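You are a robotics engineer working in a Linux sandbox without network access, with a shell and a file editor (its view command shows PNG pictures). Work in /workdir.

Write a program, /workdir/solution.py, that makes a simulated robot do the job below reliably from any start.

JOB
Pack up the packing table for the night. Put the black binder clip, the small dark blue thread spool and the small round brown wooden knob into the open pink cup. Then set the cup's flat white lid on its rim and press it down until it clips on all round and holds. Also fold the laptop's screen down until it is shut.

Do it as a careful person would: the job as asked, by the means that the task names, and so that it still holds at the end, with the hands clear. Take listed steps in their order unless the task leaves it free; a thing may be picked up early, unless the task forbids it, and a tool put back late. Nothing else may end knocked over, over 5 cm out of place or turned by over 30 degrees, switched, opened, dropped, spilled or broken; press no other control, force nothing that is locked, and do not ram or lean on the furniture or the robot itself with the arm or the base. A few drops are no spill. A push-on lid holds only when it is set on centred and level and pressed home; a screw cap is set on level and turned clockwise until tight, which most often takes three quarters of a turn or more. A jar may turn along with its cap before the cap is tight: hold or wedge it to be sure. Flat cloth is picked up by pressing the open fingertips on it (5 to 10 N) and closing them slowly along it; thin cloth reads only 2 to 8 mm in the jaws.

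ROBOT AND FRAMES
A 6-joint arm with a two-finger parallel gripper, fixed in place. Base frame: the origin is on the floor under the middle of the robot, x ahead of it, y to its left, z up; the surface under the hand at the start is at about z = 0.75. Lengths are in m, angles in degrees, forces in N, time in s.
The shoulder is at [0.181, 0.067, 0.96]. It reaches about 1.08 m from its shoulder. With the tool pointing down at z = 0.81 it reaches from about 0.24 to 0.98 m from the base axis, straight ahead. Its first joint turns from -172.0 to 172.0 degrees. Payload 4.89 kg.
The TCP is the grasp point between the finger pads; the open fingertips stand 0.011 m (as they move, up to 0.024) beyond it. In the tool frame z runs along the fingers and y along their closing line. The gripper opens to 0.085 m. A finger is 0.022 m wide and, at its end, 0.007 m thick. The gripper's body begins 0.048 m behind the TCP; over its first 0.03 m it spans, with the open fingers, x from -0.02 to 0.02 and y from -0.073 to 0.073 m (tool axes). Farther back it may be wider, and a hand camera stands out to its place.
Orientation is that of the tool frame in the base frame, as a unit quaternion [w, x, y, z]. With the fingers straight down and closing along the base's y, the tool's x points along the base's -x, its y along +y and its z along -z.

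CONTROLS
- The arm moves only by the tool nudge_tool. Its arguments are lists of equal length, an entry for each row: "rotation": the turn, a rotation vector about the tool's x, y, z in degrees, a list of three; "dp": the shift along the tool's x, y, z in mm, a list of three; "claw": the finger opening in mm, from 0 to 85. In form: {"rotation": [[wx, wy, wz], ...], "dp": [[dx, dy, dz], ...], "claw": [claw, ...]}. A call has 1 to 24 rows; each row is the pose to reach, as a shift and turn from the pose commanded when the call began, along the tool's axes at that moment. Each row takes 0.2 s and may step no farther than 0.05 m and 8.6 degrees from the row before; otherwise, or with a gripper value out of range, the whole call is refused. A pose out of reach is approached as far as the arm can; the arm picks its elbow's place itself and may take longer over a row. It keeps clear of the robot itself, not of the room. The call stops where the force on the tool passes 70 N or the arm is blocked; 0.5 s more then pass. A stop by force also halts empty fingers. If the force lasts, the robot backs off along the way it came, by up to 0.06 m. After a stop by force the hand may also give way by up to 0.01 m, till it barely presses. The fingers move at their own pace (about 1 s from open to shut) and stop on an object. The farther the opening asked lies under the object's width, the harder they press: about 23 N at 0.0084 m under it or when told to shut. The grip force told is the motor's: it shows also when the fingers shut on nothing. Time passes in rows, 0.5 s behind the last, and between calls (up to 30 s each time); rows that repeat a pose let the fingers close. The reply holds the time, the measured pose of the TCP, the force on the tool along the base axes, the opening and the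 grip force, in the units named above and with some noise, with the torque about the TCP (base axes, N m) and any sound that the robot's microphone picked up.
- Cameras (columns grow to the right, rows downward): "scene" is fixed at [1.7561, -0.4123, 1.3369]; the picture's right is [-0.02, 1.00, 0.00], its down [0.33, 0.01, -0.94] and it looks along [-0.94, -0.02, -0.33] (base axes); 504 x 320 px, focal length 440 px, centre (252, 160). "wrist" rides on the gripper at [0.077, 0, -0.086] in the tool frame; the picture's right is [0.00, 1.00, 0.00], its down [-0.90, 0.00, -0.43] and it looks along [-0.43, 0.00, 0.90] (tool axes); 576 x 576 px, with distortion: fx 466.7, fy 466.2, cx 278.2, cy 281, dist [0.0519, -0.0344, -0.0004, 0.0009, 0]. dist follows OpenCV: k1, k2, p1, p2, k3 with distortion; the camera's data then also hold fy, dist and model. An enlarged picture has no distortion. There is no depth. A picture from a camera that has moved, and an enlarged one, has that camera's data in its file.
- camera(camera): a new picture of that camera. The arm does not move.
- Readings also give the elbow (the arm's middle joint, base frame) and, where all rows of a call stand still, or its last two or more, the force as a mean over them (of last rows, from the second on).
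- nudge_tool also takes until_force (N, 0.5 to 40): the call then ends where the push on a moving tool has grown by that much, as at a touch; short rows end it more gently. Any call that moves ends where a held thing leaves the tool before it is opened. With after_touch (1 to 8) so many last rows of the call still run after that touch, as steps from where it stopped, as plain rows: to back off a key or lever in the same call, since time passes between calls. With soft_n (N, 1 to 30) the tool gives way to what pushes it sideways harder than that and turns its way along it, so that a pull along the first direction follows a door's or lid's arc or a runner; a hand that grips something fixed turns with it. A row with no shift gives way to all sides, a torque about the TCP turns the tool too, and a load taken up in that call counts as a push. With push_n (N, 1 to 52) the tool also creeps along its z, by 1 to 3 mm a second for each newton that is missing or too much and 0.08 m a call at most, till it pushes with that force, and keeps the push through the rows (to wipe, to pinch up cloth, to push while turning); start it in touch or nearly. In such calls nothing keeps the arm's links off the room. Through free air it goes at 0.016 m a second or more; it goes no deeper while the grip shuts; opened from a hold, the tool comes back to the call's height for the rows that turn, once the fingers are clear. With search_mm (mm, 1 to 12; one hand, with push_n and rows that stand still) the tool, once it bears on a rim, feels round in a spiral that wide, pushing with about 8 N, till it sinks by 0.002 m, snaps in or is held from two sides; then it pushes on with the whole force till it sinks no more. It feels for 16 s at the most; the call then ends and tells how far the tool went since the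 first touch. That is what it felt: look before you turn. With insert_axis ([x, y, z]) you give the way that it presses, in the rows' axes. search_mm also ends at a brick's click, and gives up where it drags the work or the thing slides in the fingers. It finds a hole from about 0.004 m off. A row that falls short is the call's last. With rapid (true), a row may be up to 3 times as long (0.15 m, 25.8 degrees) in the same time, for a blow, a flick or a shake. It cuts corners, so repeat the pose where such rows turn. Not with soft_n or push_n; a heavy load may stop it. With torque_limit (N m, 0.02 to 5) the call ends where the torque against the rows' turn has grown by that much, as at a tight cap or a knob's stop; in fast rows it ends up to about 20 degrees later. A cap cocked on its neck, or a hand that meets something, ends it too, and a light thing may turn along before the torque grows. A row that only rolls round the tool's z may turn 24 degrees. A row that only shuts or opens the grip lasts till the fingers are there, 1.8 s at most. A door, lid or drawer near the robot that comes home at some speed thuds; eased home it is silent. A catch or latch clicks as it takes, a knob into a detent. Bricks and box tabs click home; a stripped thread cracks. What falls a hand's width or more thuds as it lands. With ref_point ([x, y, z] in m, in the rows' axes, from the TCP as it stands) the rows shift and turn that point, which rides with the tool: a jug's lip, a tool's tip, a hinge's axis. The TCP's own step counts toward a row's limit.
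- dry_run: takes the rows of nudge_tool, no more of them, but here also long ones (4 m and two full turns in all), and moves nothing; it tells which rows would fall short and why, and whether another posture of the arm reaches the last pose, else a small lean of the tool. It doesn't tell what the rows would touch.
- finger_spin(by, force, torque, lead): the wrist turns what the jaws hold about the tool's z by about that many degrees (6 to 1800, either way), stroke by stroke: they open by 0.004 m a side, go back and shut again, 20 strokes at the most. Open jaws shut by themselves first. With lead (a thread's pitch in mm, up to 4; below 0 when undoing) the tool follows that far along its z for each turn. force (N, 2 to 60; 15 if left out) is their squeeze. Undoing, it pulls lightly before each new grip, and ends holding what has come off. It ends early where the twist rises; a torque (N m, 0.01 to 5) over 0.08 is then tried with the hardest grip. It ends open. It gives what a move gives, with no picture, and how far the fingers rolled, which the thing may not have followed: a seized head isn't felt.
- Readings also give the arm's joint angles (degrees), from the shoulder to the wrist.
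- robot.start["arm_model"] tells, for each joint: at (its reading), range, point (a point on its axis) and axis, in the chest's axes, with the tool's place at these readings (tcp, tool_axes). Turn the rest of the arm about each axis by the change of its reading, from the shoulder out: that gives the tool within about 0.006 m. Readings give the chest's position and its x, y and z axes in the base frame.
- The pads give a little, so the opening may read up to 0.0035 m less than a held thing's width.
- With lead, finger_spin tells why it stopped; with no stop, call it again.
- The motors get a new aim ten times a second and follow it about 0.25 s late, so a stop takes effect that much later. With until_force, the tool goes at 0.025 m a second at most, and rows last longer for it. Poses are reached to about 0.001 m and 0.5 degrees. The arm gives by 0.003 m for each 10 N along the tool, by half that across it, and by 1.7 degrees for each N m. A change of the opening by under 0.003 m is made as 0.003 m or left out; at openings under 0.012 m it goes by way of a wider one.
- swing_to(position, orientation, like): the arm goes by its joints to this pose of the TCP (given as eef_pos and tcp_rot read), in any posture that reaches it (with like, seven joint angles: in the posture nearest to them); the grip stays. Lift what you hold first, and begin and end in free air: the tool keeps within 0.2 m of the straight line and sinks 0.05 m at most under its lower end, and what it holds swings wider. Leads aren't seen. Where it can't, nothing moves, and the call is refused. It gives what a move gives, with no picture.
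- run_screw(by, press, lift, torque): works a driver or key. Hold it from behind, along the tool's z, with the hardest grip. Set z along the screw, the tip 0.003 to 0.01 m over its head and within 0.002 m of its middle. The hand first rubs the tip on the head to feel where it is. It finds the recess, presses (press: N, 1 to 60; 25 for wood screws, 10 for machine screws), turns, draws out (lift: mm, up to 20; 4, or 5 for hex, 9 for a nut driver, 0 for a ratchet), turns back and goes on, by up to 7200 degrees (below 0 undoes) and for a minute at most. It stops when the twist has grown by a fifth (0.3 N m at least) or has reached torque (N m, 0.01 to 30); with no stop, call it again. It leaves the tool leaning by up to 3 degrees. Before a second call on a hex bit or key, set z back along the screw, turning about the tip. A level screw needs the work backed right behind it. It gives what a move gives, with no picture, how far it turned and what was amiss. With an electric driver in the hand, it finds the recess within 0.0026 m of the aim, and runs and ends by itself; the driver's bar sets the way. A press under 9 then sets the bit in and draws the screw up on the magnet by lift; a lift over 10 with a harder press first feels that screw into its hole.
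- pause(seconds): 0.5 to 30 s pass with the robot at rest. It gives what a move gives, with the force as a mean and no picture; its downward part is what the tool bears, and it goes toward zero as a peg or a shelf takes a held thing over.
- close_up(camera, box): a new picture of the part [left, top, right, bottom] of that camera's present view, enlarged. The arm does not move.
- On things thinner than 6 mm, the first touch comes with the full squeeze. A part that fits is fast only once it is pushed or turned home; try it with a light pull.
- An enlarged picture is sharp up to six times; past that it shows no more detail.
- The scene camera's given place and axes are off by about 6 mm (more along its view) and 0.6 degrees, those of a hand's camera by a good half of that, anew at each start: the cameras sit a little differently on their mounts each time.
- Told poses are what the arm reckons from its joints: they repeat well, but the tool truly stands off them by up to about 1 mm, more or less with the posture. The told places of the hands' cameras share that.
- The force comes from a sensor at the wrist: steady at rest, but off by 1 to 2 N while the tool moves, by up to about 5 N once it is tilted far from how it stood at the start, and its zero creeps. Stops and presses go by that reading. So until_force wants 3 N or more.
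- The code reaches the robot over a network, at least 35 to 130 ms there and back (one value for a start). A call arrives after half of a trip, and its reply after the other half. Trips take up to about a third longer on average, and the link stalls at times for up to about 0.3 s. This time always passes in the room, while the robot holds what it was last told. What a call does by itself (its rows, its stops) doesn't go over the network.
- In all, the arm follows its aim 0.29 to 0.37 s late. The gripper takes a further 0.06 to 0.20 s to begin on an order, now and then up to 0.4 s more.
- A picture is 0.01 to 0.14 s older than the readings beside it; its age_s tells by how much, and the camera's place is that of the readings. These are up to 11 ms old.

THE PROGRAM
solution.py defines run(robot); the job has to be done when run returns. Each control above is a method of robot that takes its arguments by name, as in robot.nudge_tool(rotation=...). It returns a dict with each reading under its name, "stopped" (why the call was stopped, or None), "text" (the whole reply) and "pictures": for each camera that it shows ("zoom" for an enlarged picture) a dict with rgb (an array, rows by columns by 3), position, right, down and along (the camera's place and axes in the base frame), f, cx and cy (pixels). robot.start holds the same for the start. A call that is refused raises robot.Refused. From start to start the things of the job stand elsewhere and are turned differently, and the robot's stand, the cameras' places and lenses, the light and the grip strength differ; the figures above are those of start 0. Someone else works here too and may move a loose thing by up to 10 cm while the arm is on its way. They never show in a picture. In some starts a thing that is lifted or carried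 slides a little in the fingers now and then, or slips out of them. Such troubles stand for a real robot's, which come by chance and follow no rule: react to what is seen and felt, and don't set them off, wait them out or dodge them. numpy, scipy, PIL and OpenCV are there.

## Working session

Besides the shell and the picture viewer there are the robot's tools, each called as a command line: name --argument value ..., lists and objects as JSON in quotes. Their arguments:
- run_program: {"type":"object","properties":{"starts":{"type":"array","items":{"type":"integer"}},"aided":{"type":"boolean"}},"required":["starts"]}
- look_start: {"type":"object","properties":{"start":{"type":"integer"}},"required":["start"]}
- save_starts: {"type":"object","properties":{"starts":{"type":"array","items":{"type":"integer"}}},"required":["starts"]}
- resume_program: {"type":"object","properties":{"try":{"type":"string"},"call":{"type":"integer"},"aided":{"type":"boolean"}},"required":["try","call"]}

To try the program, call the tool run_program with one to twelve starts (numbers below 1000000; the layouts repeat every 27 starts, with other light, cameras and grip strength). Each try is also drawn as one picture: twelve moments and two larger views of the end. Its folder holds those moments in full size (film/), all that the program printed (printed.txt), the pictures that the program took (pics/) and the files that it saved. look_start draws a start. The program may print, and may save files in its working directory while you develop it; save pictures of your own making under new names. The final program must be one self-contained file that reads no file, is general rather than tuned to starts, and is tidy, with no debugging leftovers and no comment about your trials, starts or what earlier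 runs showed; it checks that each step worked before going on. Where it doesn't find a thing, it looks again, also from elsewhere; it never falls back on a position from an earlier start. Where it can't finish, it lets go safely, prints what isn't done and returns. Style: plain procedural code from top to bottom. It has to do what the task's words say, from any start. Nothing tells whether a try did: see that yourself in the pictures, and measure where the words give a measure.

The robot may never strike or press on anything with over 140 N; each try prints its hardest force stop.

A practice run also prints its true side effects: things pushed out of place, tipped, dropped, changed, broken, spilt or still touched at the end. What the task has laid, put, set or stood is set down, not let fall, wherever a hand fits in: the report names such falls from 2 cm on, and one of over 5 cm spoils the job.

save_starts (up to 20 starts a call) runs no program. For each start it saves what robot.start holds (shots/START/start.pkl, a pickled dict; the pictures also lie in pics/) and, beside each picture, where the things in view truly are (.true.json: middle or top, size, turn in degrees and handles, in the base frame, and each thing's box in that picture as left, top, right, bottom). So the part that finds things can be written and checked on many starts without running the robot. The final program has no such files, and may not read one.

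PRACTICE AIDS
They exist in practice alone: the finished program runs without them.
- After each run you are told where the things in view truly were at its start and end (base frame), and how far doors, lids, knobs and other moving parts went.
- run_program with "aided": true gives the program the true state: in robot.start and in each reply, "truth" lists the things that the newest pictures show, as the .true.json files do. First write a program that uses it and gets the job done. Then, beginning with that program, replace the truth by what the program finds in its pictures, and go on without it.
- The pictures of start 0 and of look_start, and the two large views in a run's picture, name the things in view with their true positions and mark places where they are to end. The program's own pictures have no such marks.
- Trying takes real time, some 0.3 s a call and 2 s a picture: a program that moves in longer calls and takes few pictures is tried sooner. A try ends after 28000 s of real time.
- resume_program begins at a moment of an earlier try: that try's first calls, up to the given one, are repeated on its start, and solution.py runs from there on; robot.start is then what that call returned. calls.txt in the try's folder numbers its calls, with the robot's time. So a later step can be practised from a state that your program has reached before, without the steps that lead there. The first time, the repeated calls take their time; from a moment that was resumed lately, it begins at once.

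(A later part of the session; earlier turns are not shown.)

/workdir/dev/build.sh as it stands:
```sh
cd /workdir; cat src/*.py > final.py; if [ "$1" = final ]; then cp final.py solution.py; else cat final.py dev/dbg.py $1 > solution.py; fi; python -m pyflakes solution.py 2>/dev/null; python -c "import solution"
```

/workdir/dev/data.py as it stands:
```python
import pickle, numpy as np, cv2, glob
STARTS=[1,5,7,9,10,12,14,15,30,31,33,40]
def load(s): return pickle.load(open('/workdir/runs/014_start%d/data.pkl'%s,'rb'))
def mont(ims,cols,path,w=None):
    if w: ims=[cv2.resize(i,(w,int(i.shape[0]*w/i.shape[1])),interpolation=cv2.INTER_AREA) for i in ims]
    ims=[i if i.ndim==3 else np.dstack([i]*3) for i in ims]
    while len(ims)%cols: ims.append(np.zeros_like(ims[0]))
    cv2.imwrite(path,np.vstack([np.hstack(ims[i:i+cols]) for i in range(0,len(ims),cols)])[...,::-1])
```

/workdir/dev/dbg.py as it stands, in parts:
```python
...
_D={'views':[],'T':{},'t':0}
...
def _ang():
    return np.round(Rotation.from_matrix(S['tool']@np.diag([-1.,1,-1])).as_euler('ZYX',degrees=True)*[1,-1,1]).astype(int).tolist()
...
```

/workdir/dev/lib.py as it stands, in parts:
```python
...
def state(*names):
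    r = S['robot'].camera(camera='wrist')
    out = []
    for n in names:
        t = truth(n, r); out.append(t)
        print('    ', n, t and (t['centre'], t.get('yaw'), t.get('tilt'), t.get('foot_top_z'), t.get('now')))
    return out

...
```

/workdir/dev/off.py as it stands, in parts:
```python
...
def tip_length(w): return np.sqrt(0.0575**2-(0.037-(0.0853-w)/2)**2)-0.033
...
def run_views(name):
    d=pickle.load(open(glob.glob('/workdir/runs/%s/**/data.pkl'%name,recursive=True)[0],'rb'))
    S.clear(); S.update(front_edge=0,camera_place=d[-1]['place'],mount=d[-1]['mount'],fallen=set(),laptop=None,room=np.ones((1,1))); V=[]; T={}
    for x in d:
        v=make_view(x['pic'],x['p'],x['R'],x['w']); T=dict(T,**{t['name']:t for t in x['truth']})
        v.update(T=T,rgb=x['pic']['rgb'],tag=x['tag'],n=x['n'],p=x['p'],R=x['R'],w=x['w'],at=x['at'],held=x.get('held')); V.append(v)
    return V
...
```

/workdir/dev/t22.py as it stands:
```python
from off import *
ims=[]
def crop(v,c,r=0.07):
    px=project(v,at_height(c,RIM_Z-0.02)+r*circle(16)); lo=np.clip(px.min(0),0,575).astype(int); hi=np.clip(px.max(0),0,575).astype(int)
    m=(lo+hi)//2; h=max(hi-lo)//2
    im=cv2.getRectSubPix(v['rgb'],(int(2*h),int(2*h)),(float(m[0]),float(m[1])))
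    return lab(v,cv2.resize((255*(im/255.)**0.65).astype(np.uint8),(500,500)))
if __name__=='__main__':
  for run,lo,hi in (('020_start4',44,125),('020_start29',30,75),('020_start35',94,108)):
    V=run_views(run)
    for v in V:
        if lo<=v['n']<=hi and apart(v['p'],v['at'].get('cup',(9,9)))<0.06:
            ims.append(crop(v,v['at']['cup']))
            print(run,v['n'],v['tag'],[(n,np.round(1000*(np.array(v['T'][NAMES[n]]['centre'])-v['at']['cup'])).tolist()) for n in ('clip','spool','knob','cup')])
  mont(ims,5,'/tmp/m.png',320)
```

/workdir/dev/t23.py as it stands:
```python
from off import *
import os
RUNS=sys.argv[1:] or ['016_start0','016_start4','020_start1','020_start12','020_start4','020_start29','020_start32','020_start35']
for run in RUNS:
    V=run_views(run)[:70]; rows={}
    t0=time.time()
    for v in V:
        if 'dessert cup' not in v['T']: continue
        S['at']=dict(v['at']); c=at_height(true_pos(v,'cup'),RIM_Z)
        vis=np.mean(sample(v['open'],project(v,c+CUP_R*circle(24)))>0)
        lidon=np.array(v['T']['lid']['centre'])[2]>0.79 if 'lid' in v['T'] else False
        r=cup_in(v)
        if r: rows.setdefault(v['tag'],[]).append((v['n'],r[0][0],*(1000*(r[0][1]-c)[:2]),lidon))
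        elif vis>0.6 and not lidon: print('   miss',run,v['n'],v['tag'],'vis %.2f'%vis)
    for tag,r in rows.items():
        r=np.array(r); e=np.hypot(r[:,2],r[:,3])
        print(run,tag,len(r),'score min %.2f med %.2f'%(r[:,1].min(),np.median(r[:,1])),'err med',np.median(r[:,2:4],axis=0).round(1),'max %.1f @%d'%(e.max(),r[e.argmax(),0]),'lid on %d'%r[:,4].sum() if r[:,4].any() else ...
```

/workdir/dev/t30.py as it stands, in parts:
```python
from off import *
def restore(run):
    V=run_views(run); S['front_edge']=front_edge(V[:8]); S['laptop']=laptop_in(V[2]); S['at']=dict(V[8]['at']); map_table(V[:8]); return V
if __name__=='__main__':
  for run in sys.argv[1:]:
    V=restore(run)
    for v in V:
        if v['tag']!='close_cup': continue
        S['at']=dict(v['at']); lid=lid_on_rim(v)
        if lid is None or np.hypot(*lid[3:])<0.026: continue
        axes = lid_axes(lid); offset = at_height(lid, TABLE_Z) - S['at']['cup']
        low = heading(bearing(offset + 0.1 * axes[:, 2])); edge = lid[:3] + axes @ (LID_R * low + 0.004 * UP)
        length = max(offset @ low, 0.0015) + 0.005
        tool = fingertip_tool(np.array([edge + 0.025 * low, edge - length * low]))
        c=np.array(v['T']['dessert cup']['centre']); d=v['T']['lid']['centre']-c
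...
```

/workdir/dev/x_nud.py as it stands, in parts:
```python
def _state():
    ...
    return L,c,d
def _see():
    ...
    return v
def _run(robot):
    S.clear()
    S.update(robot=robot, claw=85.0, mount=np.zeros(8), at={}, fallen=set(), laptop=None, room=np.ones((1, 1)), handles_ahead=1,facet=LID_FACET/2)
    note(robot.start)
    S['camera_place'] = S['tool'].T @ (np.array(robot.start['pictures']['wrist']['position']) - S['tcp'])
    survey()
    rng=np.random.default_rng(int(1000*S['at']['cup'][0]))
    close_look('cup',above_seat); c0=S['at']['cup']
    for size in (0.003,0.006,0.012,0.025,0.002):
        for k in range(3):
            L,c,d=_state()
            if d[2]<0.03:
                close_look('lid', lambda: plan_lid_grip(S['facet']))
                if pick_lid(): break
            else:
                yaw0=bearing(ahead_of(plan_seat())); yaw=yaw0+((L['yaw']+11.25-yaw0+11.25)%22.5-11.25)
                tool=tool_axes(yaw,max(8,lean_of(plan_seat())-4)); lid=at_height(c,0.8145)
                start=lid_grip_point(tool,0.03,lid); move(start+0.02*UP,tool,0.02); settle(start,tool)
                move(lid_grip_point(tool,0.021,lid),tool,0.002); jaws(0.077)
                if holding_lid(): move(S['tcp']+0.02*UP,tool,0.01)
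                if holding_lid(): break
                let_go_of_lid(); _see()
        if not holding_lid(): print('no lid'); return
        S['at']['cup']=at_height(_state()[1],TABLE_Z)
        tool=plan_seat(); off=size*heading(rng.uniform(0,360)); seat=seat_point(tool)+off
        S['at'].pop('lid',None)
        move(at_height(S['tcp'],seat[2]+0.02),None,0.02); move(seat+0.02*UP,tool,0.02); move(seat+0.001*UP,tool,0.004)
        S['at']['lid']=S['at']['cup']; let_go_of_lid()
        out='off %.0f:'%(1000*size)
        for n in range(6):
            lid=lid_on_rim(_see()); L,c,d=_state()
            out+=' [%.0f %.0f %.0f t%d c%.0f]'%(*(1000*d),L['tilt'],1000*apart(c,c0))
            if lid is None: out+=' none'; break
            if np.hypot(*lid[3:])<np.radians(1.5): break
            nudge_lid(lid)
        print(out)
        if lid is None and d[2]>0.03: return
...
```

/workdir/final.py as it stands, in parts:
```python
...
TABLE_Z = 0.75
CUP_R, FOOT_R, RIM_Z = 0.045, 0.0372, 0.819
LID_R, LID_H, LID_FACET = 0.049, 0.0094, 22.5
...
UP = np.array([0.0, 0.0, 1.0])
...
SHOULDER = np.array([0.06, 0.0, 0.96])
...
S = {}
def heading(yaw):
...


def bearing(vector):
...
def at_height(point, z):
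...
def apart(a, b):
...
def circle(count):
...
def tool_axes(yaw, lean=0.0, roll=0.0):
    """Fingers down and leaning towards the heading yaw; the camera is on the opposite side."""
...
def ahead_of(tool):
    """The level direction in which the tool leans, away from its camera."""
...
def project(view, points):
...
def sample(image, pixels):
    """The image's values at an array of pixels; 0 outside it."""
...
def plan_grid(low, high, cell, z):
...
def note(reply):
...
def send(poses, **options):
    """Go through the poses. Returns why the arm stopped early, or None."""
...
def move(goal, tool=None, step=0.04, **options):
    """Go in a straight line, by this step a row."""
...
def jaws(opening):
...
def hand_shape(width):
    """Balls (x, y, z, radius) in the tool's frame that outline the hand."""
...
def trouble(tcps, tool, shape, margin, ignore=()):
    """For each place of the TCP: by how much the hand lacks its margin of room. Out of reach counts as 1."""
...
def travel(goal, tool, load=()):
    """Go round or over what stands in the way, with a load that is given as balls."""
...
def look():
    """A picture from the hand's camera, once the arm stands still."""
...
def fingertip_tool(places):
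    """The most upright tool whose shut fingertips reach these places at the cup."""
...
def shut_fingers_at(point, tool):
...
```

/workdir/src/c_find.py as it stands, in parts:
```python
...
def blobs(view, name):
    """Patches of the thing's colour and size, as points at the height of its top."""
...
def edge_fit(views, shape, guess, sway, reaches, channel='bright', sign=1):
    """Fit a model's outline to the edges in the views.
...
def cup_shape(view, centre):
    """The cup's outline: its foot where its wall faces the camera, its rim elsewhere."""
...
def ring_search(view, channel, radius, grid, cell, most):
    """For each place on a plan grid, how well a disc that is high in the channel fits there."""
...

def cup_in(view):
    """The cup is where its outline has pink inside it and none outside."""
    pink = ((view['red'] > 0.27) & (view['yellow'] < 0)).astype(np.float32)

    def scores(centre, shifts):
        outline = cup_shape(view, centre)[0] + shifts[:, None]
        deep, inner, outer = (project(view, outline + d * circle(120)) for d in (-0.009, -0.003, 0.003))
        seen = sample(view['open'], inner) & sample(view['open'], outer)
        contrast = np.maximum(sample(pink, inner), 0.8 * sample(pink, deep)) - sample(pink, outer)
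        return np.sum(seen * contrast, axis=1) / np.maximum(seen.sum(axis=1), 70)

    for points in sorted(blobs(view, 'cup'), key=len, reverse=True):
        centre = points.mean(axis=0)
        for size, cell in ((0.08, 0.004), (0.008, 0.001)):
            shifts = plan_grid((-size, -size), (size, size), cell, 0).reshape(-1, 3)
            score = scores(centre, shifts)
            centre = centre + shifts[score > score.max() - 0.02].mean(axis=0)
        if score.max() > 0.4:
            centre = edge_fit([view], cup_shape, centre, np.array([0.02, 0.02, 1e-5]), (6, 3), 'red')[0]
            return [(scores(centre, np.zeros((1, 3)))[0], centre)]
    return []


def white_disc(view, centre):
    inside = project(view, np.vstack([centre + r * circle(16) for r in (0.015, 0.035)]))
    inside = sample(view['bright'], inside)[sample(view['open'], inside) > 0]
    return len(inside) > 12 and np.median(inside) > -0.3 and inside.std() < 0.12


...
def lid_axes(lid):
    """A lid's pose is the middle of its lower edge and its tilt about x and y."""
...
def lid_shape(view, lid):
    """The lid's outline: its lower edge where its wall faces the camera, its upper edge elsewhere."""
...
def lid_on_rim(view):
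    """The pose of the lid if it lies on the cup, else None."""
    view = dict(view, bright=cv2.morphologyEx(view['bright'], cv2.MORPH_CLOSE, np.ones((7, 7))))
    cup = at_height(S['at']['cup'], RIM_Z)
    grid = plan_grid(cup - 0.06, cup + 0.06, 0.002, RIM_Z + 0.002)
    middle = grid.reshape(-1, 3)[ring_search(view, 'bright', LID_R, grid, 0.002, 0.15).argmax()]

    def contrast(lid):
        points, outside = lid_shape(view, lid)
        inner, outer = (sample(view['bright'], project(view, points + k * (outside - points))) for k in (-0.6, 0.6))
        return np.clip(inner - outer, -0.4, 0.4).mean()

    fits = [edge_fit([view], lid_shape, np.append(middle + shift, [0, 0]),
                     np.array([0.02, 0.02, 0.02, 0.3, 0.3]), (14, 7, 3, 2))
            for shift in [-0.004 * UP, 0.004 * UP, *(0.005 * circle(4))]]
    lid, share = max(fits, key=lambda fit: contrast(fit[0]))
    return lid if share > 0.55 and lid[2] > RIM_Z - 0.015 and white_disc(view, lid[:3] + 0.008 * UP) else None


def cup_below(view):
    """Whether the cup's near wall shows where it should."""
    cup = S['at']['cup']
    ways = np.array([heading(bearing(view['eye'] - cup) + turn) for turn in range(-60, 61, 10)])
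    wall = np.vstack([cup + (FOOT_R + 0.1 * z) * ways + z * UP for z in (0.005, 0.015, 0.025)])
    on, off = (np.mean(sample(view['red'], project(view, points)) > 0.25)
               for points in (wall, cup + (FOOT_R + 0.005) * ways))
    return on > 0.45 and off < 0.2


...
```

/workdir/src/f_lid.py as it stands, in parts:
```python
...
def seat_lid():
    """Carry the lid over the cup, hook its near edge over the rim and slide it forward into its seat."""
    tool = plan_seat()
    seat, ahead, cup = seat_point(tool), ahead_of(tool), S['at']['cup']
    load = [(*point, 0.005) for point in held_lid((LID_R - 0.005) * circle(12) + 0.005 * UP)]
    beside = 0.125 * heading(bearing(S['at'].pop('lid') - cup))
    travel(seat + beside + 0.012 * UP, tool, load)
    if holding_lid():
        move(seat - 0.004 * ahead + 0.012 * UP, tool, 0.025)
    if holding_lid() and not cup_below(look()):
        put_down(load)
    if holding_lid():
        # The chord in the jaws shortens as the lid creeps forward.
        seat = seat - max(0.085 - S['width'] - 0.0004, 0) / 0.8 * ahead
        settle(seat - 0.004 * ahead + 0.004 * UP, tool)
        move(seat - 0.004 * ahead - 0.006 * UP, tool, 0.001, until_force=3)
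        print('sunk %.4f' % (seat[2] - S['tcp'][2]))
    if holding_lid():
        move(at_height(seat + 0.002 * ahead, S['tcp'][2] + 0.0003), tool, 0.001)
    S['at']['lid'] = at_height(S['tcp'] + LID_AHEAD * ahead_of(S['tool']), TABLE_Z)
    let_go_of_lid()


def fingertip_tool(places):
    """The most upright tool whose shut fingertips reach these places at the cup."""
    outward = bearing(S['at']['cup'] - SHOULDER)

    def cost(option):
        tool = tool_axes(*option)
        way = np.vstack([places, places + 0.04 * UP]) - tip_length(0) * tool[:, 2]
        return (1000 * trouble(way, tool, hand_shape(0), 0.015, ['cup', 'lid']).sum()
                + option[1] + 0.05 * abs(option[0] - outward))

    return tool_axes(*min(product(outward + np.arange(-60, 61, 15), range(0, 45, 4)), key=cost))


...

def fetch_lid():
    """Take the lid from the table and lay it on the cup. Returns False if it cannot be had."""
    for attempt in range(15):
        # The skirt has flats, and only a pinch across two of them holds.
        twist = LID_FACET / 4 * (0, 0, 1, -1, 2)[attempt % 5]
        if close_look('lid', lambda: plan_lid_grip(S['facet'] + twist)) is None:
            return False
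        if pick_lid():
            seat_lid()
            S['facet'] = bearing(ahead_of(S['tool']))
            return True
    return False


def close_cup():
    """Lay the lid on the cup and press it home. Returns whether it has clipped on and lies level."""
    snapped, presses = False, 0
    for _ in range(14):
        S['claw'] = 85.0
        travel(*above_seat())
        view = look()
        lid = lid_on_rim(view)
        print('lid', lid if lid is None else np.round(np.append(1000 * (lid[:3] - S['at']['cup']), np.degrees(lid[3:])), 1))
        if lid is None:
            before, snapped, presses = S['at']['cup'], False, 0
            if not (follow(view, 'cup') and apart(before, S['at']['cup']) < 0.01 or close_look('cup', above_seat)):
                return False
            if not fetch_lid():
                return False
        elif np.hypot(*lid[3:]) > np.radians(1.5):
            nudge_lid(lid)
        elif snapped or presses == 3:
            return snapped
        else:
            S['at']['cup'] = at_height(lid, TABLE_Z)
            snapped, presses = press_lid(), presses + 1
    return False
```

View /tmp/m.png

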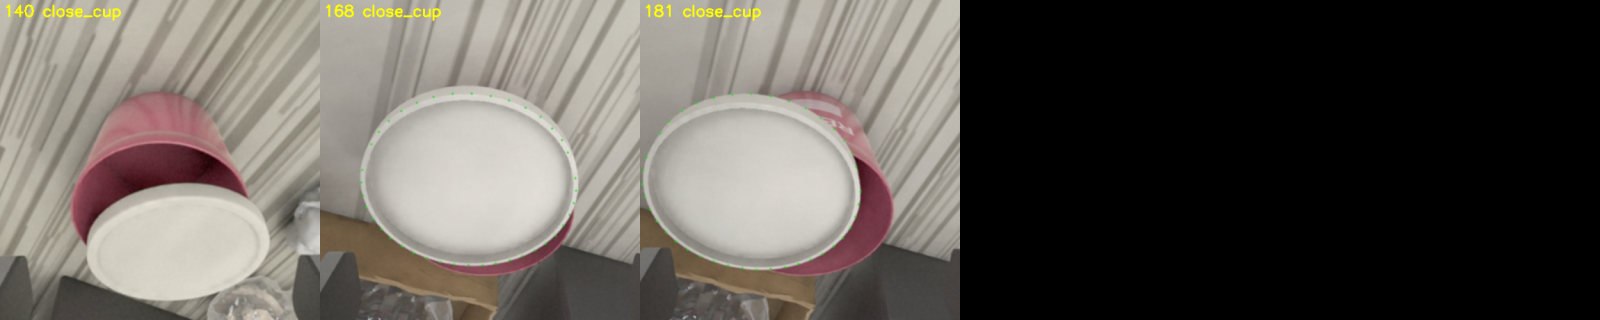

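```bash
cd /workdir && cat > dev/mkstate.py <<'EOF'
"""mkstate.py run n -> dev/state.py with the program's state at picture n"""
from off import *
from t30 import restore
import base64, zlib
V=restore(sys.argv[1]); v=[v for v in V if v['n']<=int(sys.argv[2])][-1]
st={k:S[k] for k in ('mount','cast','front_edge','laptop','camera_place')}
st.update(room=S['room'].astype(np.float16),at=v['at'],fallen=set(),handles_ahead=1,facet=LID_FACET/2,claw=85.0)
open('/workdir/dev/state.py','w').write('''
import base64, zlib
def _restore(robot):
    S.clear(); S.update(pickle.loads(zlib.decompress(base64.b64decode(%r))),robot=robot); S['room']=S['room'].astype(float); note(robot.start)
def _lid(tag):
    r=S['robot']._r.camera(camera='wrist'); T={t['name']:t for t in r['truth']}; _D['T'].update(T); T=_D['T']
    L=T['lid']; c=np.array(T['dessert cup']['centre']); d=np.array(L['centre'])-at_height(c,0.75)
    print(tag,np.round(1000*d).astype(int).tolist(),'t',L['tilt'],'cup',c[:2],T['dessert cup']['tilt'],'F',S['force'],np.round(S['tcp'],4))
'''%base64.b64encode(zlib.compress(pickle.dumps(st))))
EOF
cd dev && python mkstate.py 028_start1 97 && cat > x_step.py <<'EOF'
def _run(robot):
    _restore(robot); lid=lid_on_rim(look()); _lid('start')
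    axes = lid_axes(lid)
    offset = at_height(lid, TABLE_Z) - S['at']['cup']
    low = heading(bearing(offset + 0.1 * axes[:, 2]))
    edge = lid[:3] + axes @ (LID_R * low + 0.004 * UP)
    length = max(offset @ low, 0.0015) + 0.005
    tool = fingertip_tool(np.array([edge + 0.025 * low, edge - length * low]))
    corners = np.array([(x, y, tip_length(0) - 0.007) for x in (-0.011, 0.011) for y in (-0.0135, 0.0135)]) @ tool.T
    touch = edge - corners[np.argmin(corners @ low)]
    shut_fingers_at(at_height(touch + 0.012 * low, RIM_Z + 0.06), tool)
    print(move(touch + 0.012 * low, tool, 0.005, until_force=4)); _lid('down')
    for k in range(-3,25,3):
        move(touch - 0.001*k * low, tool, 0.0015, until_force=5); _lid('push %d'%k)
        if k in (6,15):
            for cam,box in (('wrist',[130,300,430,576]),): cv2.imwrite('z%d.png'%k,S['robot']._r.camera(camera=cam)['pictures'][cam]['rgb'][...,::-1])
    move(S['tcp'] + 0.006 * low, tool, 0.003); move(S['tcp'] + 0.05 * UP, tool, 0.02); _lid('end')
EOF
cd .. && sh dev/build.sh "dev/state.py dev/x_step.py"
```

```text
(no output)
```

resume_program --try "028_start1" --call 97 --aided true

```text
start 1: the program ran to its end; ended at 182 s after 32 calls; force stops 0; side effects: none; picture: runs/029_start1/film.png
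truly, at the start (base frame, m): binder clip middle [0.504, -0.077, 0.758], turned -174.0 degrees; dessert cup middle [0.532, -0.802, 0.785], turned 97.0 degrees; thread spool middle [0.476, -0.469, 0.765], turned -106.0 degrees; drawer knob middle [0.324, -0.892, 0.762], turned 29.0 degrees; laptop lid middle [0.557, -0.487, 0.853], turned to 128.0 degrees (shut 0.0, open 135.0)
truly, at the end (base frame, m): binder clip middle [0.504, -0.077, 0.758], turned -174.0 degrees; dessert cup middle [0.521, -0.807, 0.785], turned 96.0 degrees; thread spool middle [0.476, -0.469, 0.765], turned -106.0 degrees; drawer knob middle [0.324, -0.892, 0.762], turned 29.0 degrees; laptop lid middle [0.557, -0.487, 0.853], turned to 128.0 degrees (shut 0.0, open 135.0); lid middle [0.532, -0.806, 0.822], turned 179.0 degrees; crumpled tissue middle [0.672, -0.785, 0.77], turned -160.0 degrees; snack wrapper middle [0.69, -0.902, 0.775], turned -180.0 degrees; paper tray middle [0.63, -1.04, 0.787], turned -180.0 degrees; paper cup middle [0.86, -0.78, 0.798], turned -180.0 degrees; order pad middle [0.642, -1.072, 0.806], turned -180.0 degrees; order pad middle [0.612, -1.085, 0.831], turned -180.0 degrees; order pad middle [0.646, -1.099, 0.849], turned -180.0 degrees; bag of keys middle [0.4, -1.051, 0.79], turned 180.0 degrees; bits tray middle [0.4, -1.05, 0.775], turned -180.0 degrees; laptop middle [0.73, -0.45, 0.757], turned 102.0 degrees
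truly, parts that move: laptop lid turns from 0 (shut) to 135 (open) degrees: 128 at the start, 128 to 128 on the way, 128 at the end; snap press lever turns from 0 (shut) to 55 (open) degrees: -0 at the start, -0 to -0 on the way, -0 at the end
start [13, 2, 72] t 8 cup [ 0.531 -0.806] 0 F [ 0.5  0.2 -0.2] [ 0.5121 -0.7737  0.8959]
None
down [13, 2, 72] t 8 cup [ 0.531 -0.806] 0 F [-0.4 -0.2  0.1] [ 0.6174 -0.7922  0.8354]
push -3 [13, 2, 72] t 8 cup [ 0.531 -0.806] 0 F [0.5 0.6 0.2] [ 0.6077 -0.7929  0.836 ]
push 0 [13, 2, 72] t 8 cup [ 0.531 -0.806] 0 F [ 0.6  0.2 -0.7] [ 0.6053 -0.793   0.8347]
push 3 [12, 2, 72] t 8 cup [ 0.531 -0.806] 0 F [ 0.6 -0.3  0.2] [ 0.6024 -0.7937  0.836 ]
push 6 [10, 2, 77] t 15 cup [ 0.531 -0.806] 0 F [ 0.6 -0.4  0.4] [ 0.5996 -0.7932  0.8353]
push 9 [8, 5, 82] t 21 cup [ 0.531 -0.806] 0 F [0.6 0.2 0.1] [ 0.5961 -0.7944  0.8356]
push 12 [10, 5, 88] t 30 cup [ 0.53  -0.806] 0 F [ 0.1  0.2 -0.6] [ 0.5934 -0.7938  0.8357]
push 15 [17, 3, 94] t 44 cup [ 0.529 -0.806] 0 F [ 0.2  0.3 -0.2] [ 0.5906 -0.7957  0.8358]
push 18 [20, 3, 98] t 52 cup [ 0.528 -0.806] 0 F [0.9 0.3 2.1] [ 0.5879 -0.795   0.8355]
push 21 [20, 4, 99] t 53 cup [ 0.524 -0.807] 0 F [ 1.3 -1.3  0.3] [ 0.584  -0.7946  0.8358]
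push 24 [20, 3, 98] t 52 cup [ 0.521 -0.807] 0 F [ 0.6 -0.3  0.8] [ 0.5814 -0.7961  0.8356]
end [11, 1, 72] t 8 cup [ 0.521 -0.807] 0 F [-0.4  0.1  0.3] [ 0.587  -0.7957  0.8858]
t 182.0 cpu 1 calls 17 pics 1
```

```bash
cd /workdir/dev && cat > t31.py <<'EOF'
from off import *
V=run_views('028_start1'); v=[v for v in V if v['n']==140][0]; S['at']=dict(v['at'])
view = dict(v, bright=cv2.morphologyEx(v['bright'], cv2.MORPH_CLOSE, np.ones((7, 7))))
cup = at_height(S['at']['cup'], RIM_Z); print(v['T']['lid'],cup)
grid = plan_grid(cup - 0.06, cup + 0.06, 0.002, RIM_Z + 0.002)
middle = grid.reshape(-1, 3)[ring_search(view, 'bright', LID_R, grid, 0.002, 0.15).argmax()]; print(1000*(middle-cup))
for shift in [-0.004 * UP, 0.004 * UP, *(0.005 * circle(4))]:
    l,s=edge_fit([view], lid_shape, np.append(middle + shift, [0, 0]), np.array([0.02, 0.02, 0.02, 0.3, 0.3]), (14, 7, 3, 2)); print(1000*(l[:3]-cup),np.degrees(l[3:]),s,white_disc(view,l[:3]+0.008*UP))
EOF
python t31.py
```

```text
{'name': 'lid', 'centre': [0.547, -0.821, 0.821], 'size': [0.098, 0.098, 0.01], 'yaw': 176.0, 'tilt': 10, 'foot_top_z': [0.805, 0.837]} [ 0.53 -0.81  0.82]
[ 22. -18.   2.]
[ 19.37 -12.74   2.18] [6.08 3.65] 0.5181818181818182 True
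[ 18.26 -12.63   6.04] [1.74 3.61] 0.48598130841121495 False
[ 19.93 -13.87   1.96] [3.86 3.54] 0.4636363636363636 True
[ 19.45 -12.89   2.06] [5.88 3.71] 0.5454545454545454 True
[ 19.73 -13.44   2.12] [4.67 3.49] 0.4818181818181818 True
[ 20.13 -13.16   4.64] [2.37 1.46] 0.38095238095238093 False
```

```bash
cd /workdir && python - <<'EOF'
s=open('src/c_find.py').read()
old=s[s.index('def cup_in(view):'):s.index('def white_disc(')]
new='''def cup_fit(view, centre, size):
    """Score and place of the cup within this distance of a guess: its outline has pink inside and none outside."""
    pink = ((view['red'] > 0.27) & (view['yellow'] < 0)).astype(np.float32)

    def scores(centre, shifts):
        outline = cup_shape(view, centre)[0] + shifts[:, None]
        deep, inner, outer = (project(view, outline + d * circle(120)) for d in (-0.009, -0.003, 0.003))
        seen = sample(view['open'], inner) & sample(view['open'], outer)
        contrast = np.maximum(sample(pink, inner), 0.8 * sample(pink, deep)) - sample(pink, outer)
        return np.sum(seen * contrast, axis=1) / np.maximum(seen.sum(axis=1), 70)

    for reach, cell in ((size, 0.004), (0.008, 0.001)):
        shifts = plan_grid((-reach, -reach), (reach, reach), cell, 0).reshape(-1, 3)
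        score = scores(centre, shifts)
        centre = centre + shifts[score > score.max() - 0.02].mean(axis=0)
    centre = edge_fit([view], cup_shape, centre, np.array([0.02, 0.02, 1e-5]), (6, 3), 'red')[0]
    return scores(centre, np.zeros((1, 3)))[0], centre


def cup_in(view):
    for points in sorted(blobs(view, 'cup'), key=len, reverse=True):
        sighting = cup_fit(view, points.mean(axis=0), 0.08)
        if sighting[0] > 0.3:
            return [sighting]
    return []


'''
s=s.replace(old,new).replace("share > 0.55 and lid[2]","share > 0.4 and lid[2]")
s=s.replace('''def cup_below(view):''','''def cup_under(view, lid):
    """The place of the cup, from what shows of it beside the lid."""
    outline = cv2.convexHull(project(view, lid_shape(view, lid)[1]).astype(np.int32))
    beside = dict(view, open=cv2.fillConvexPoly(view['open'].copy(), outline, 0))
    score, centre = cup_fit(beside, at_height(S['at']['cup'], RIM_Z), 0.016)
    return at_height(centre, TABLE_Z) if score > 0.2 else S['at']['cup']


def cup_below(view):''')
open('src/c_find.py','w').write(s)

s=open('src/f_lid.py').read()
old=s[s.index('def fingertip_tool('):s.index('def fetch_lid(')]
new='''def tool_at_cup(way, width, extra_cost=lambda tool: 0):
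    """The most upright tool that reaches, with room, the places at the cup that way(tool) gives."""
    outward = bearing(S['at']['cup'] - SHOULDER)

    def cost(option):
        tool = tool_axes(outward + option[0], option[1])
        return (1000 * trouble(way(tool), tool, hand_shape(width), 0.015, ['cup', 'lid']).sum()
                + option[1] + 0.05 * abs(option[0]) + extra_cost(tool))

    turn, lean = min(product(range(-60, 61, 15), range(0, 45, 2)), key=cost)
    return tool_axes(outward + turn, lean)


def nudge_lid(lid):
    """Push a lid that lies askew from its low side, with both fingers, till its skirt meets the rim."""
    offset = at_height(lid, TABLE_Z) - S['at']['cup']
    low = heading(bearing(offset + 0.1 * lid_axes(lid)[:, 2]))
    length = max(offset @ low, 0.0015) + 0.004

    def way(tool):
        side = np.sign(low @ ahead_of(tool))
        back = side * ahead_of(tool)
        touch = at_height(lid, RIM_Z - 0.002) + 0.031 * back - tool @ [0.011 * side, 0, tip_length(0.075)]
        return [touch + 0.012 * back + 0.04 * UP, touch + 0.012 * back, touch, touch - length * low]

    tool = tool_at_cup(way, 0.075, lambda tool: 100 * (1 - abs(low @ ahead_of(tool))))
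    above, beside, touch, end = way(tool)
    S['claw'] = 75.0
    travel(above, tool)
    if not move(beside, tool, 0.005, until_force=4) and not move(touch, tool, 0.003, until_force=5):
        move(end, tool, 0.0015, until_force=5)
    jaws(0.085)
    move(S['tcp'] + 0.4 * (beside - touch), tool, 0.003)
    move(S['tcp'] + 0.05 * UP, tool, 0.02)


def press_lid():
    """Press the lid's middle with the shut fingers. Returns whether it was heard to clip on."""
    def way(tool):
        corner = tool @ [0.011 * min(abs(tool[2, 0]) / 0.05, 1), 0, tip_length(0)]
        return at_height(S['at']['cup'], RIM_Z + LID_H) - corner + np.outer([0, 0.04], UP)

    tool = tool_at_cup(way, 0)
    top, above = way(tool)
    S['claw'] = 0.0
    travel(top + 0.025 * UP, tool)
    jaws(0)
    free = S['force'][2]
    touched = move(top - 0.009 * UP, tool, 0.002, until_force=4)
    for _ in range(14 if touched else 0):
        if 'heard: snap' in S['text'] or S['force'][2] - free > 55 or S['tcp'][2] < top[2] - 0.012:
            break
        send([(S['tcp'] - 0.002 * UP, S['tool'])])
    snapped = 'heard: snap' in S['text']
    print('pressed %.4f %.0f' % (S['tcp'][2] - top[2], S['force'][2] - free))
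    move(above, tool, 0.015)
    return snapped


'''
s=s.replace(old,new)
s=s.replace('''np.radians(1.5):
            nudge_lid(lid)''','''np.radians(1.5):
            S['at']['cup'] = cup_under(view, lid)
            nudge_lid(lid)''')
open('src/f_lid.py','w').write(s)
EOF
cd dev; cat > t32.py <<'EOF'
import os
from off import *
for run in [os.path.basename(r) for a in sys.argv[1:] for r in sorted(glob.glob('/workdir/runs/'+a+'*'))]:
    try: V=run_views(run)
    except Exception as e: continue
    out=[]
    for v in V:
        if v['tag']!='close_cup' or 'lid' not in v['T'] or 'cup' not in v['at']: continue
        S['at']=dict(v['at']); c=np.array(v['T']['dessert cup']['centre']); lid=lid_on_rim(v)
        if lid is None: continue
        r=cup_under(v,lid); out.append('%.0f>%s'%(1000*apart(c,S['at']['cup']),'-' if r is S['at']['cup'] else '%.1f'%(1000*apart(r,c))))
    print(run,*out)
EOF
python t32.py 020 021 023 024 028; python t29.py 020 021 023 024 028; python t23.py 2>&1 | tail -8
```

```text
020_start1 2>0.7 0>0.6
020_start12
020_start29 2>0.3 0>0.4
020_start32 2>1.0 2>0.7 1>0.8
020_start35
020_start4
024_start12 0>0.7 0>0.8 0>0.7 0>0.8 0>0.8 1>0.8
024_start29 1>0.9 0>0.9
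024_start33 4>2.1 4>0.9 9>0.9
024_start35 1>1.3 1>0.9
024_start36 2>0.5 0>0.3
024_start4 1>1.1 1>0.7
028_start1 0>1.2 1>1.0 1>1.2 2>0.6 1>0.9 2>0.7 3>1.0 4>1.0 0>0.8
028_start12 0>0.5 0>0.6 1>0.3 1>0.4 3>0.8 1>1.1 7>0.4 7>0.9 8>0.3 9>1.2 9>0.9 5>1.3 5>0.9
028_start33 0>0.5 0>0.5 2>0.2 2>0.5 2>0.6 1>0.8 2>0.6 2>0.4 2>1.0 1>0.5
028_start1 140 [20.0, -15.0, 71.0] 10 [-0.3  1.8  4.8] tilt 7.1 0.22
028_start12 168 [-13.0, 20.0, 74.0] 180 [ 1.1 -3.1  0.3] tilt 2.5 0.24
028_start12 181 [-28.0, 11.0, 74.0] 180 [0.8 0.3 1.4] tilt 0.6 0.24
56 mean [ 0.34  0.03  0.26 -6.36] sd [ 0.5   0.64  1.24 33.12] max [  1.11   3.11   4.84 179.4 ] 0.1644127368927002
020_start32 survey 5 score min 0.84 med 0.97 err med [-2.6  0.8] max 3.1 @12 
020_start32 carry_to_cup 2 score min 0.84 med 0.85 err med [-0.7  0.3] max 0.8 @53 
020_start32 close_look 4 score min 0.69 med 0.98 err med [-1.3  0.6] max 1.9 @64 
020_start32 close_cup 1 score min 0.98 med 0.98 err med [-1.5  1. ] max 1.8 @82 
020_start35 survey 5 score min 0.91 med 0.98 err med [-0.5  1.7] max 2.1 @15 
020_start35 carry_to_cup 3 score min 0.96 med 0.97 err med [0.4 1.2] max 1.4 @67 
020_start35 search 30 score min 0.96 med 0.98 err med [-0.2  1.7] max 2.5 @189 
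020_start35 close_look 6 score min 0.97 med 0.97 err med [-0.2  1.4] max 1.9 @150 
```

```bash
cd /workdir && sed -i 's/if sighting\[0\] > 0.3:/if sighting[0] > 0.4:/' src/c_find.py && grep -H "held thing" runs/0{09,1,2}*/printed.txt | cut -c6-140; python - <<'EOF'
s=open('/workdir/dev/x_nud.py').read()
s=s.replace("for size in (0.003,0.006,0.012,0.025,0.002):","for size,turn in ((0.004,0),(0.012,20),(0.008,90),(0.022,-30),(0.003,-100),(0.02,170),(0.012,-60)):")
s=s.replace("off=size*heading(rng.uniform(0,360))","off=size*heading(bearing(S['at']['cup']-SHOULDER)+turn)")
s=s.replace("out='off %.0f:'%(1000*size)","out='off %.0f/%d:'%(1000*size,turn)")
s=s.replace("lid=lid_on_rim(_see()); L,c,d=_state()","v=_see(); lid=lid_on_rim(v); L,c,d=_state()")
s=s.replace("            nudge_lid(lid)\n","            if n==5: print(out); return\n            S['at']['cup']=cup_under(v,lid); nudge_lid(lid); out+=str(_ang()[:2])\n")
open('/workdir/dev/x_nud.py','w').write(s)
EOF
sh dev/build.sh dev/x_nud.py
```

```text
015_start12/printed.txt:  ! 38 put_in_cup stopped in row 6: the held thing left th ['heard: thud'] [0.3204, -0.2351, 0.9388] w 0.0
016_start12/printed.txt:  ! 107 seat_lid stopped in row 9: the held thing left th  [0.3632, -0.7333, 0.8447] w 0.0744
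016_start4/printed.txt:  ! 101 pick_lid stopped in row 3: the held thing left th  [0.4019, -0.7035, 0.7844] w 0.0768
020_start12/printed.txt:  ! 33 carry_to_cup stopped in row 7: the held thing left th  [0.3827, -0.6789, 0.8434] w 0.0
020_start12/printed.txt:  ! 75 carry_to_cup stopped in row 22: the held thing left t  [0.3528, -0.4883, 0.8303] w 0.0
020_start12/printed.txt:  ! 212 carry_to_cup stopped in row 6: the held thing left th  [0.3524, -0.6978, 0.8365] w 0.0
020_start35/printed.txt:  ! 323 carry_to_cup stopped in row 24: the held thing left t  [0.4112, -0.5262, 0.8317] w 0.0
020_start35/printed.txt:  ! 727 put_down stopped in row 14: the held thing left t  [0.3793, -0.5555, 0.8211] w 0.0
020_start4/printed.txt:  ! 32 carry_to_cup stopped in row 19: the held thing left t  [0.3784, -0.46, 0.862] w 0.0
022_start1/printed.txt:  ! 48 None stopped in row 1: the held thing left th  [0.4139, -0.725, 0.7665] w 0.0828
022_start1/printed.txt:  ! 80 None stopped in row 1: the held thing left th  [0.4186, -0.7254, 0.7694] w 0.0844
022_start1/printed.txt:  ! 113 None stopped in row 1: the held thing left th  [0.4043, -0.7063, 0.769] w 0.082
022_start1/printed.txt:  ! 192 None stopped in row 1: the held thing left th  [0.4169, -0.7264, 0.7675] w 0.0844
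022_start1/printed.txt:  ! 206 None stopped in row 1: the held thing left th  [0.4709, -0.7522, 0.7706] w 0.0757
022_start1/printed.txt:  ! 241 None stopped in row 1: the held thing left th  [0.3963, -0.7006, 0.7671] w 0.0772
022_start1/printed.txt:  ! 358 None stopped in row 1: the held thing left th  [0.407, -0.7123, 0.7703] w 0.0824
022_start1/printed.txt:  ! 380 None stopped in row 1: the held thing left th  [0.4183, -0.7267, 0.77] w 0.0768
022_start1/printed.txt:  ! 388 None stopped in row 1: the held thing left th  [0.4204, -0.7846, 0.7722] w 0.0764
022_start1/printed.txt:  ! 406 None stopped in row 1: the held thing left th  [0.4039, -0.7, 0.7718] w 0.0744
022_start1/printed.txt:  ! 423 None stopped in row 1: the held thing left th  [0.4042, -0.7013, 0.7724] w 0.076
022_start1/printed.txt:  ! 459 None stopped in row 1: the held thing left th  [0.3992, -0.698, 0.7698] w 0.0772
022_start1/printed.txt:  ! 467 None stopped in row 1: the held thing left th  [0.4043, -0.7117, 0.7718] w 0.0736
022_start1/printed.txt:  ! 475 None stopped in row 1: the held thing left th  [0.4103, -0.7149, 0.7709] w 0.0776
022_start1/printed.txt:  ! 489 None stopped in row 1: the held thing left th  [0.4179, -0.723, 0.772] w 0.0736
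022_start1/printed.txt:  ! 504 None stopped in row 1: the held thing left th  [0.4003, -0.7012, 0.7708] w 0.0747
022_start1/printed.txt:  ! 547 None stopped in row 1: the held thing left th  [0.4015, -0.7052, 0.7673] w 0.0832
023_start1/printed.txt:  ! 72 None stopped in row 3: the held thing left th  [0.3984, -0.7061, 0.7905] w 0.0772
023_start1/printed.txt:  ! 137 None stopped in row 1: the held thing left th  [0.3991, -0.7053, 0.7664] w 0.0772
023_start1/printed.txt:  ! 170 None stopped in row 1: the held thing left th  [0.4075, -0.7125, 0.7728] w 0.0784
023_start31/printed.txt:  ! 66 None stopped in row 1: the held thing left th  [0.4141, -0.7234, 0.7703] w 0.0776
023_start31/printed.txt:  ! 149 None stopped in row 8: the held thing left th  [0.3897, -0.6391, 0.8223] w 0.0772
023_start31/printed.txt:  ! 216 None stopped in row 1: the held thing left th  [0.4021, -0.7046, 0.7663] w 0.0772
024_start12/printed.txt:  ! 32 carry_to_cup stopped in row 22: the held thing left t  [0.355, -0.5064, 0.8143] w 0.0
024_start35/printed.txt:  ! 32 carry_to_cup stopped in row 7: the held thing left th  [0.4293, -0.0437, 0.8186] w 0.0
024_start35/printed.txt:  ! 81 carry_to_cup stopped in row 24: the held thing left t  [0.3979, -0.4409, 0.8136] w 0.0
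028_start12/printed.txt:  ! 175 None stopped in row 3: the held thing left th  [0.3727, -0.8621, 0.8332] w 0.076
```

run_program --starts '[12,1]' --aided true

```text
start 12: the program ran to its end; ended at 316 s after 211 calls; force stops 0; side effects: none; picture: runs/030_start12/film.png
truly, at the start (base frame, m): binder clip middle [0.411, -0.094, 0.758], turned 87.0 degrees; dessert cup middle [0.396, -0.89, 0.785], turned -148.0 degrees; thread spool middle [0.533, -0.146, 0.765], turned -115.0 degrees; drawer knob middle [0.276, -0.951, 0.762], turned -123.0 degrees; laptop lid middle [0.507, -0.487, 0.853], turned to 128.0 degrees (shut 0.0, open 135.0); snap press lever middle [0.751, 0.07, 1.1], turned to -0.0 degrees (shut 0.0, open 55.0); swing tag middle [0.6, -0.19, 0.75], turned -85.0 degrees; tag punch lever middle [0.829, -0.12, 0.886], turned to -0.0 degrees (shut 0.0, open 48.0); swing tag middle [0.6, -0.128, 0.75], turned -91.0 degrees; swing tag middle [0.6, -0.066, 0.75], turned -92.0 degrees; snap press ram middle [0.78, 0.07, 0.888], slid to -0.0 (shut 0.0, open 0.06); snap stud middle [0.613, 0.043, 0.755], turned 180.0 degrees; snap stud middle [0.647, 0.043, 0.755], turned 180.0 degrees
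truly, at the end (base frame, m): binder clip middle [0.411, -0.094, 0.758], turned 87.0 degrees; dessert cup middle [0.4, -0.878, 0.785], turned -148.0 degrees; thread spool middle [0.533, -0.146, 0.765], turned -115.0 degrees; drawer knob middle [0.276, -0.951, 0.762], turned -123.0 degrees; laptop lid middle [0.507, -0.487, 0.853], turned to 128.0 degrees (shut 0.0, open 135.0); lid middle [0.401, -0.878, 0.819], turned -171.0 degrees; bag of keys middle [0.35, -1.051, 0.79], turned 180.0 degrees; bits tray middle [0.35, -1.05, 0.775], turned 180.0 degrees; crumpled tissue middle [0.622, -0.785, 0.77], turned -160.0 degrees; snack wrapper middle [0.64, -0.903, 0.775], turned 180.0 degrees; paper tray middle [0.58, -1.04, 0.787], turned 180.0 degrees; order pad middle [0.562, -1.085, 0.831], turned 180.0 degrees; order pad middle [0.592, -1.072, 0.806], turned 180.0 degrees; order pad middle [0.57, -1.112, 0.864], turned 180.0 degrees; order pad middle [0.596, -1.099, 0.849], turned 180.0 degrees; paper cup middle [0.81, -0.78, 0.798], turned 180.0 degrees
truly, parts that move: laptop lid turns from 0 (shut) to 135 (open) degrees: 128 at the start, 128 to 128 on the way, 128 at the end; snap press lever turns from 0 (shut) to 55 (open) degrees: -0 at the start, -0 to -0 on the way, -0 at the end; tag punch lever turns from 0 (shut) to 48 (open) degrees: -0 at the start, -0 to -0 on the way, -0 at the end; snap press ram slides from 0 (shut) to 60 (open) mm: -0 at the start, -0 to -0 on the way, -0 at the end; badge press lever turns from 0 (shut) to 55 (open) degrees: -0 at the start, -0 to -0 on the way, -0 at the end
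found clip:16 spool:2 knob:2 cup:1 lid:0 True
  36 pick_lid True [-79, 8, 0] w 0.0852
off 4/0: [1 -3 72 t6 c0][-69, 26] [0 0 69 t0 c7]
off 12/20: [8 -7 72 t8 c6][-54, 26] [0 0 69 t0 c13]
off 8/90: [7 3 72 t7 c12][-129, 8] [0 0 69 t0 c13]
off 22/-30: [-4 -20 72 t9 c12][-99, 28] [0 0 69 t0 c18]
off 3/-100: [-4 1 72 t6 c16][-24, 2] [1 0 69 t0 c15]
off 20/170: [-5 23 71 t9 c14][-69, 0] [0 0 69 t0 c6]
off 12/-60: [-8 -9 72 t8 c5][-114, 30] [1 0 69 t0 c13]
t 315.8 cpu 19 calls 211 pics 24

start 1: the program ran to its end; ended at 350 s after 222 calls; force stops 0; side effects: none; picture: runs/030_start1/film.png
truly, at the start (base frame, m): binder clip middle [0.504, -0.077, 0.758], turned -174.0 degrees; dessert cup middle [0.532, -0.802, 0.785], turned 97.0 degrees; thread spool middle [0.476, -0.469, 0.765], turned -106.0 degrees; drawer knob middle [0.324, -0.892, 0.762], turned 29.0 degrees; laptop lid middle [0.557, -0.487, 0.853], turned to 128.0 degrees (shut 0.0, open 135.0)
truly, at the end (base frame, m): binder clip middle [0.504, -0.077, 0.758], turned -174.0 degrees; dessert cup middle [0.531, -0.786, 0.785], turned 99.0 degrees; thread spool middle [0.476, -0.469, 0.765], turned -106.0 degrees; drawer knob middle [0.324, -0.892, 0.762], turned 29.0 degrees; laptop lid middle [0.557, -0.487, 0.853], turned to 128.0 degrees (shut 0.0, open 135.0); lid middle [0.531, -0.785, 0.819], turned -178.0 degrees; crumpled tissue middle [0.672, -0.785, 0.77], turned -160.0 degrees; snack wrapper middle [0.69, -0.902, 0.775], turned -180.0 degrees; paper tray middle [0.63, -1.04, 0.787], turned -180.0 degrees; bag of keys middle [0.4, -1.051, 0.79], turned 180.0 degrees; bits tray middle [0.4, -1.05, 0.775], turned -180.0 degrees; order pad middle [0.612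, -1.085, 0.831], turned -180.0 degrees; order pad middle [0.642, -1.072, 0.806], turned -180.0 degrees; paper cup middle [0.86, -0.78, 0.798], turned -180.0 degrees; order pad middle [0.646, -1.099, 0.849], turned -180.0 degrees; order pad middle [0.62, -1.112, 0.864], turned -180.0 degrees
truly, parts that move: laptop lid turns from 0 (shut) to 135 (open) degrees: 128 at the start, 128 to 128 on the way, 128 at the end; snap press lever turns from 0 (shut) to 55 (open) degrees: -0 at the start, -0 to -0 on the way, -0 at the end
found clip:13 spool:2 knob:2 cup:2 lid:1 True
  38 pick_lid True [-56, 8, 0] w 0.0852
off 4/0: [2 -3 72 t6 c1][-59, 20] [0 1 69 t0 c5]
off 12/20: [8 -8 72 t7 c5][-44, 22] [0 0 69 t0 c10]
off 8/90: [6 5 72 t7 c9][-119, 0] [-1 0 69 t0 c8]
off 22/-30: [0 -23 72 t10 c8][-90, 24] [1 0 72 t4 c13][-15, 18] [0 0 69 t0 c18]
off 3/-100: [-3 0 72 t4 c17][0, 0] [1 0 69 t0 c15]
off 20/170: [-9 21 71 t10 c14][-59, 0] [0 0 69 t0 c13]
off 12/-60: [-6 -9 72 t8 c12][-120, 22] [0 1 69 t0 c16]
t 349.7 cpu 21 calls 222 pics 25
```

```bash
cd /workdir && sed -i 's/move(seat - 0.004 \* ahead - 0.006 \* UP, tool, 0.001, until_force=3)/move(seat - 0.004 * ahead - 0.0035 * UP, tool, 0.001, until_force=3)/' src/f_lid.py && sed -i "/print('sunk/d" src/f_lid.py && grep -n "0.0035 \* UP" src/f_lid.py && sh dev/build.sh
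```

```text
96:        move(seat - 0.004 * ahead - 0.0035 * UP, tool, 0.001, until_force=3)
```

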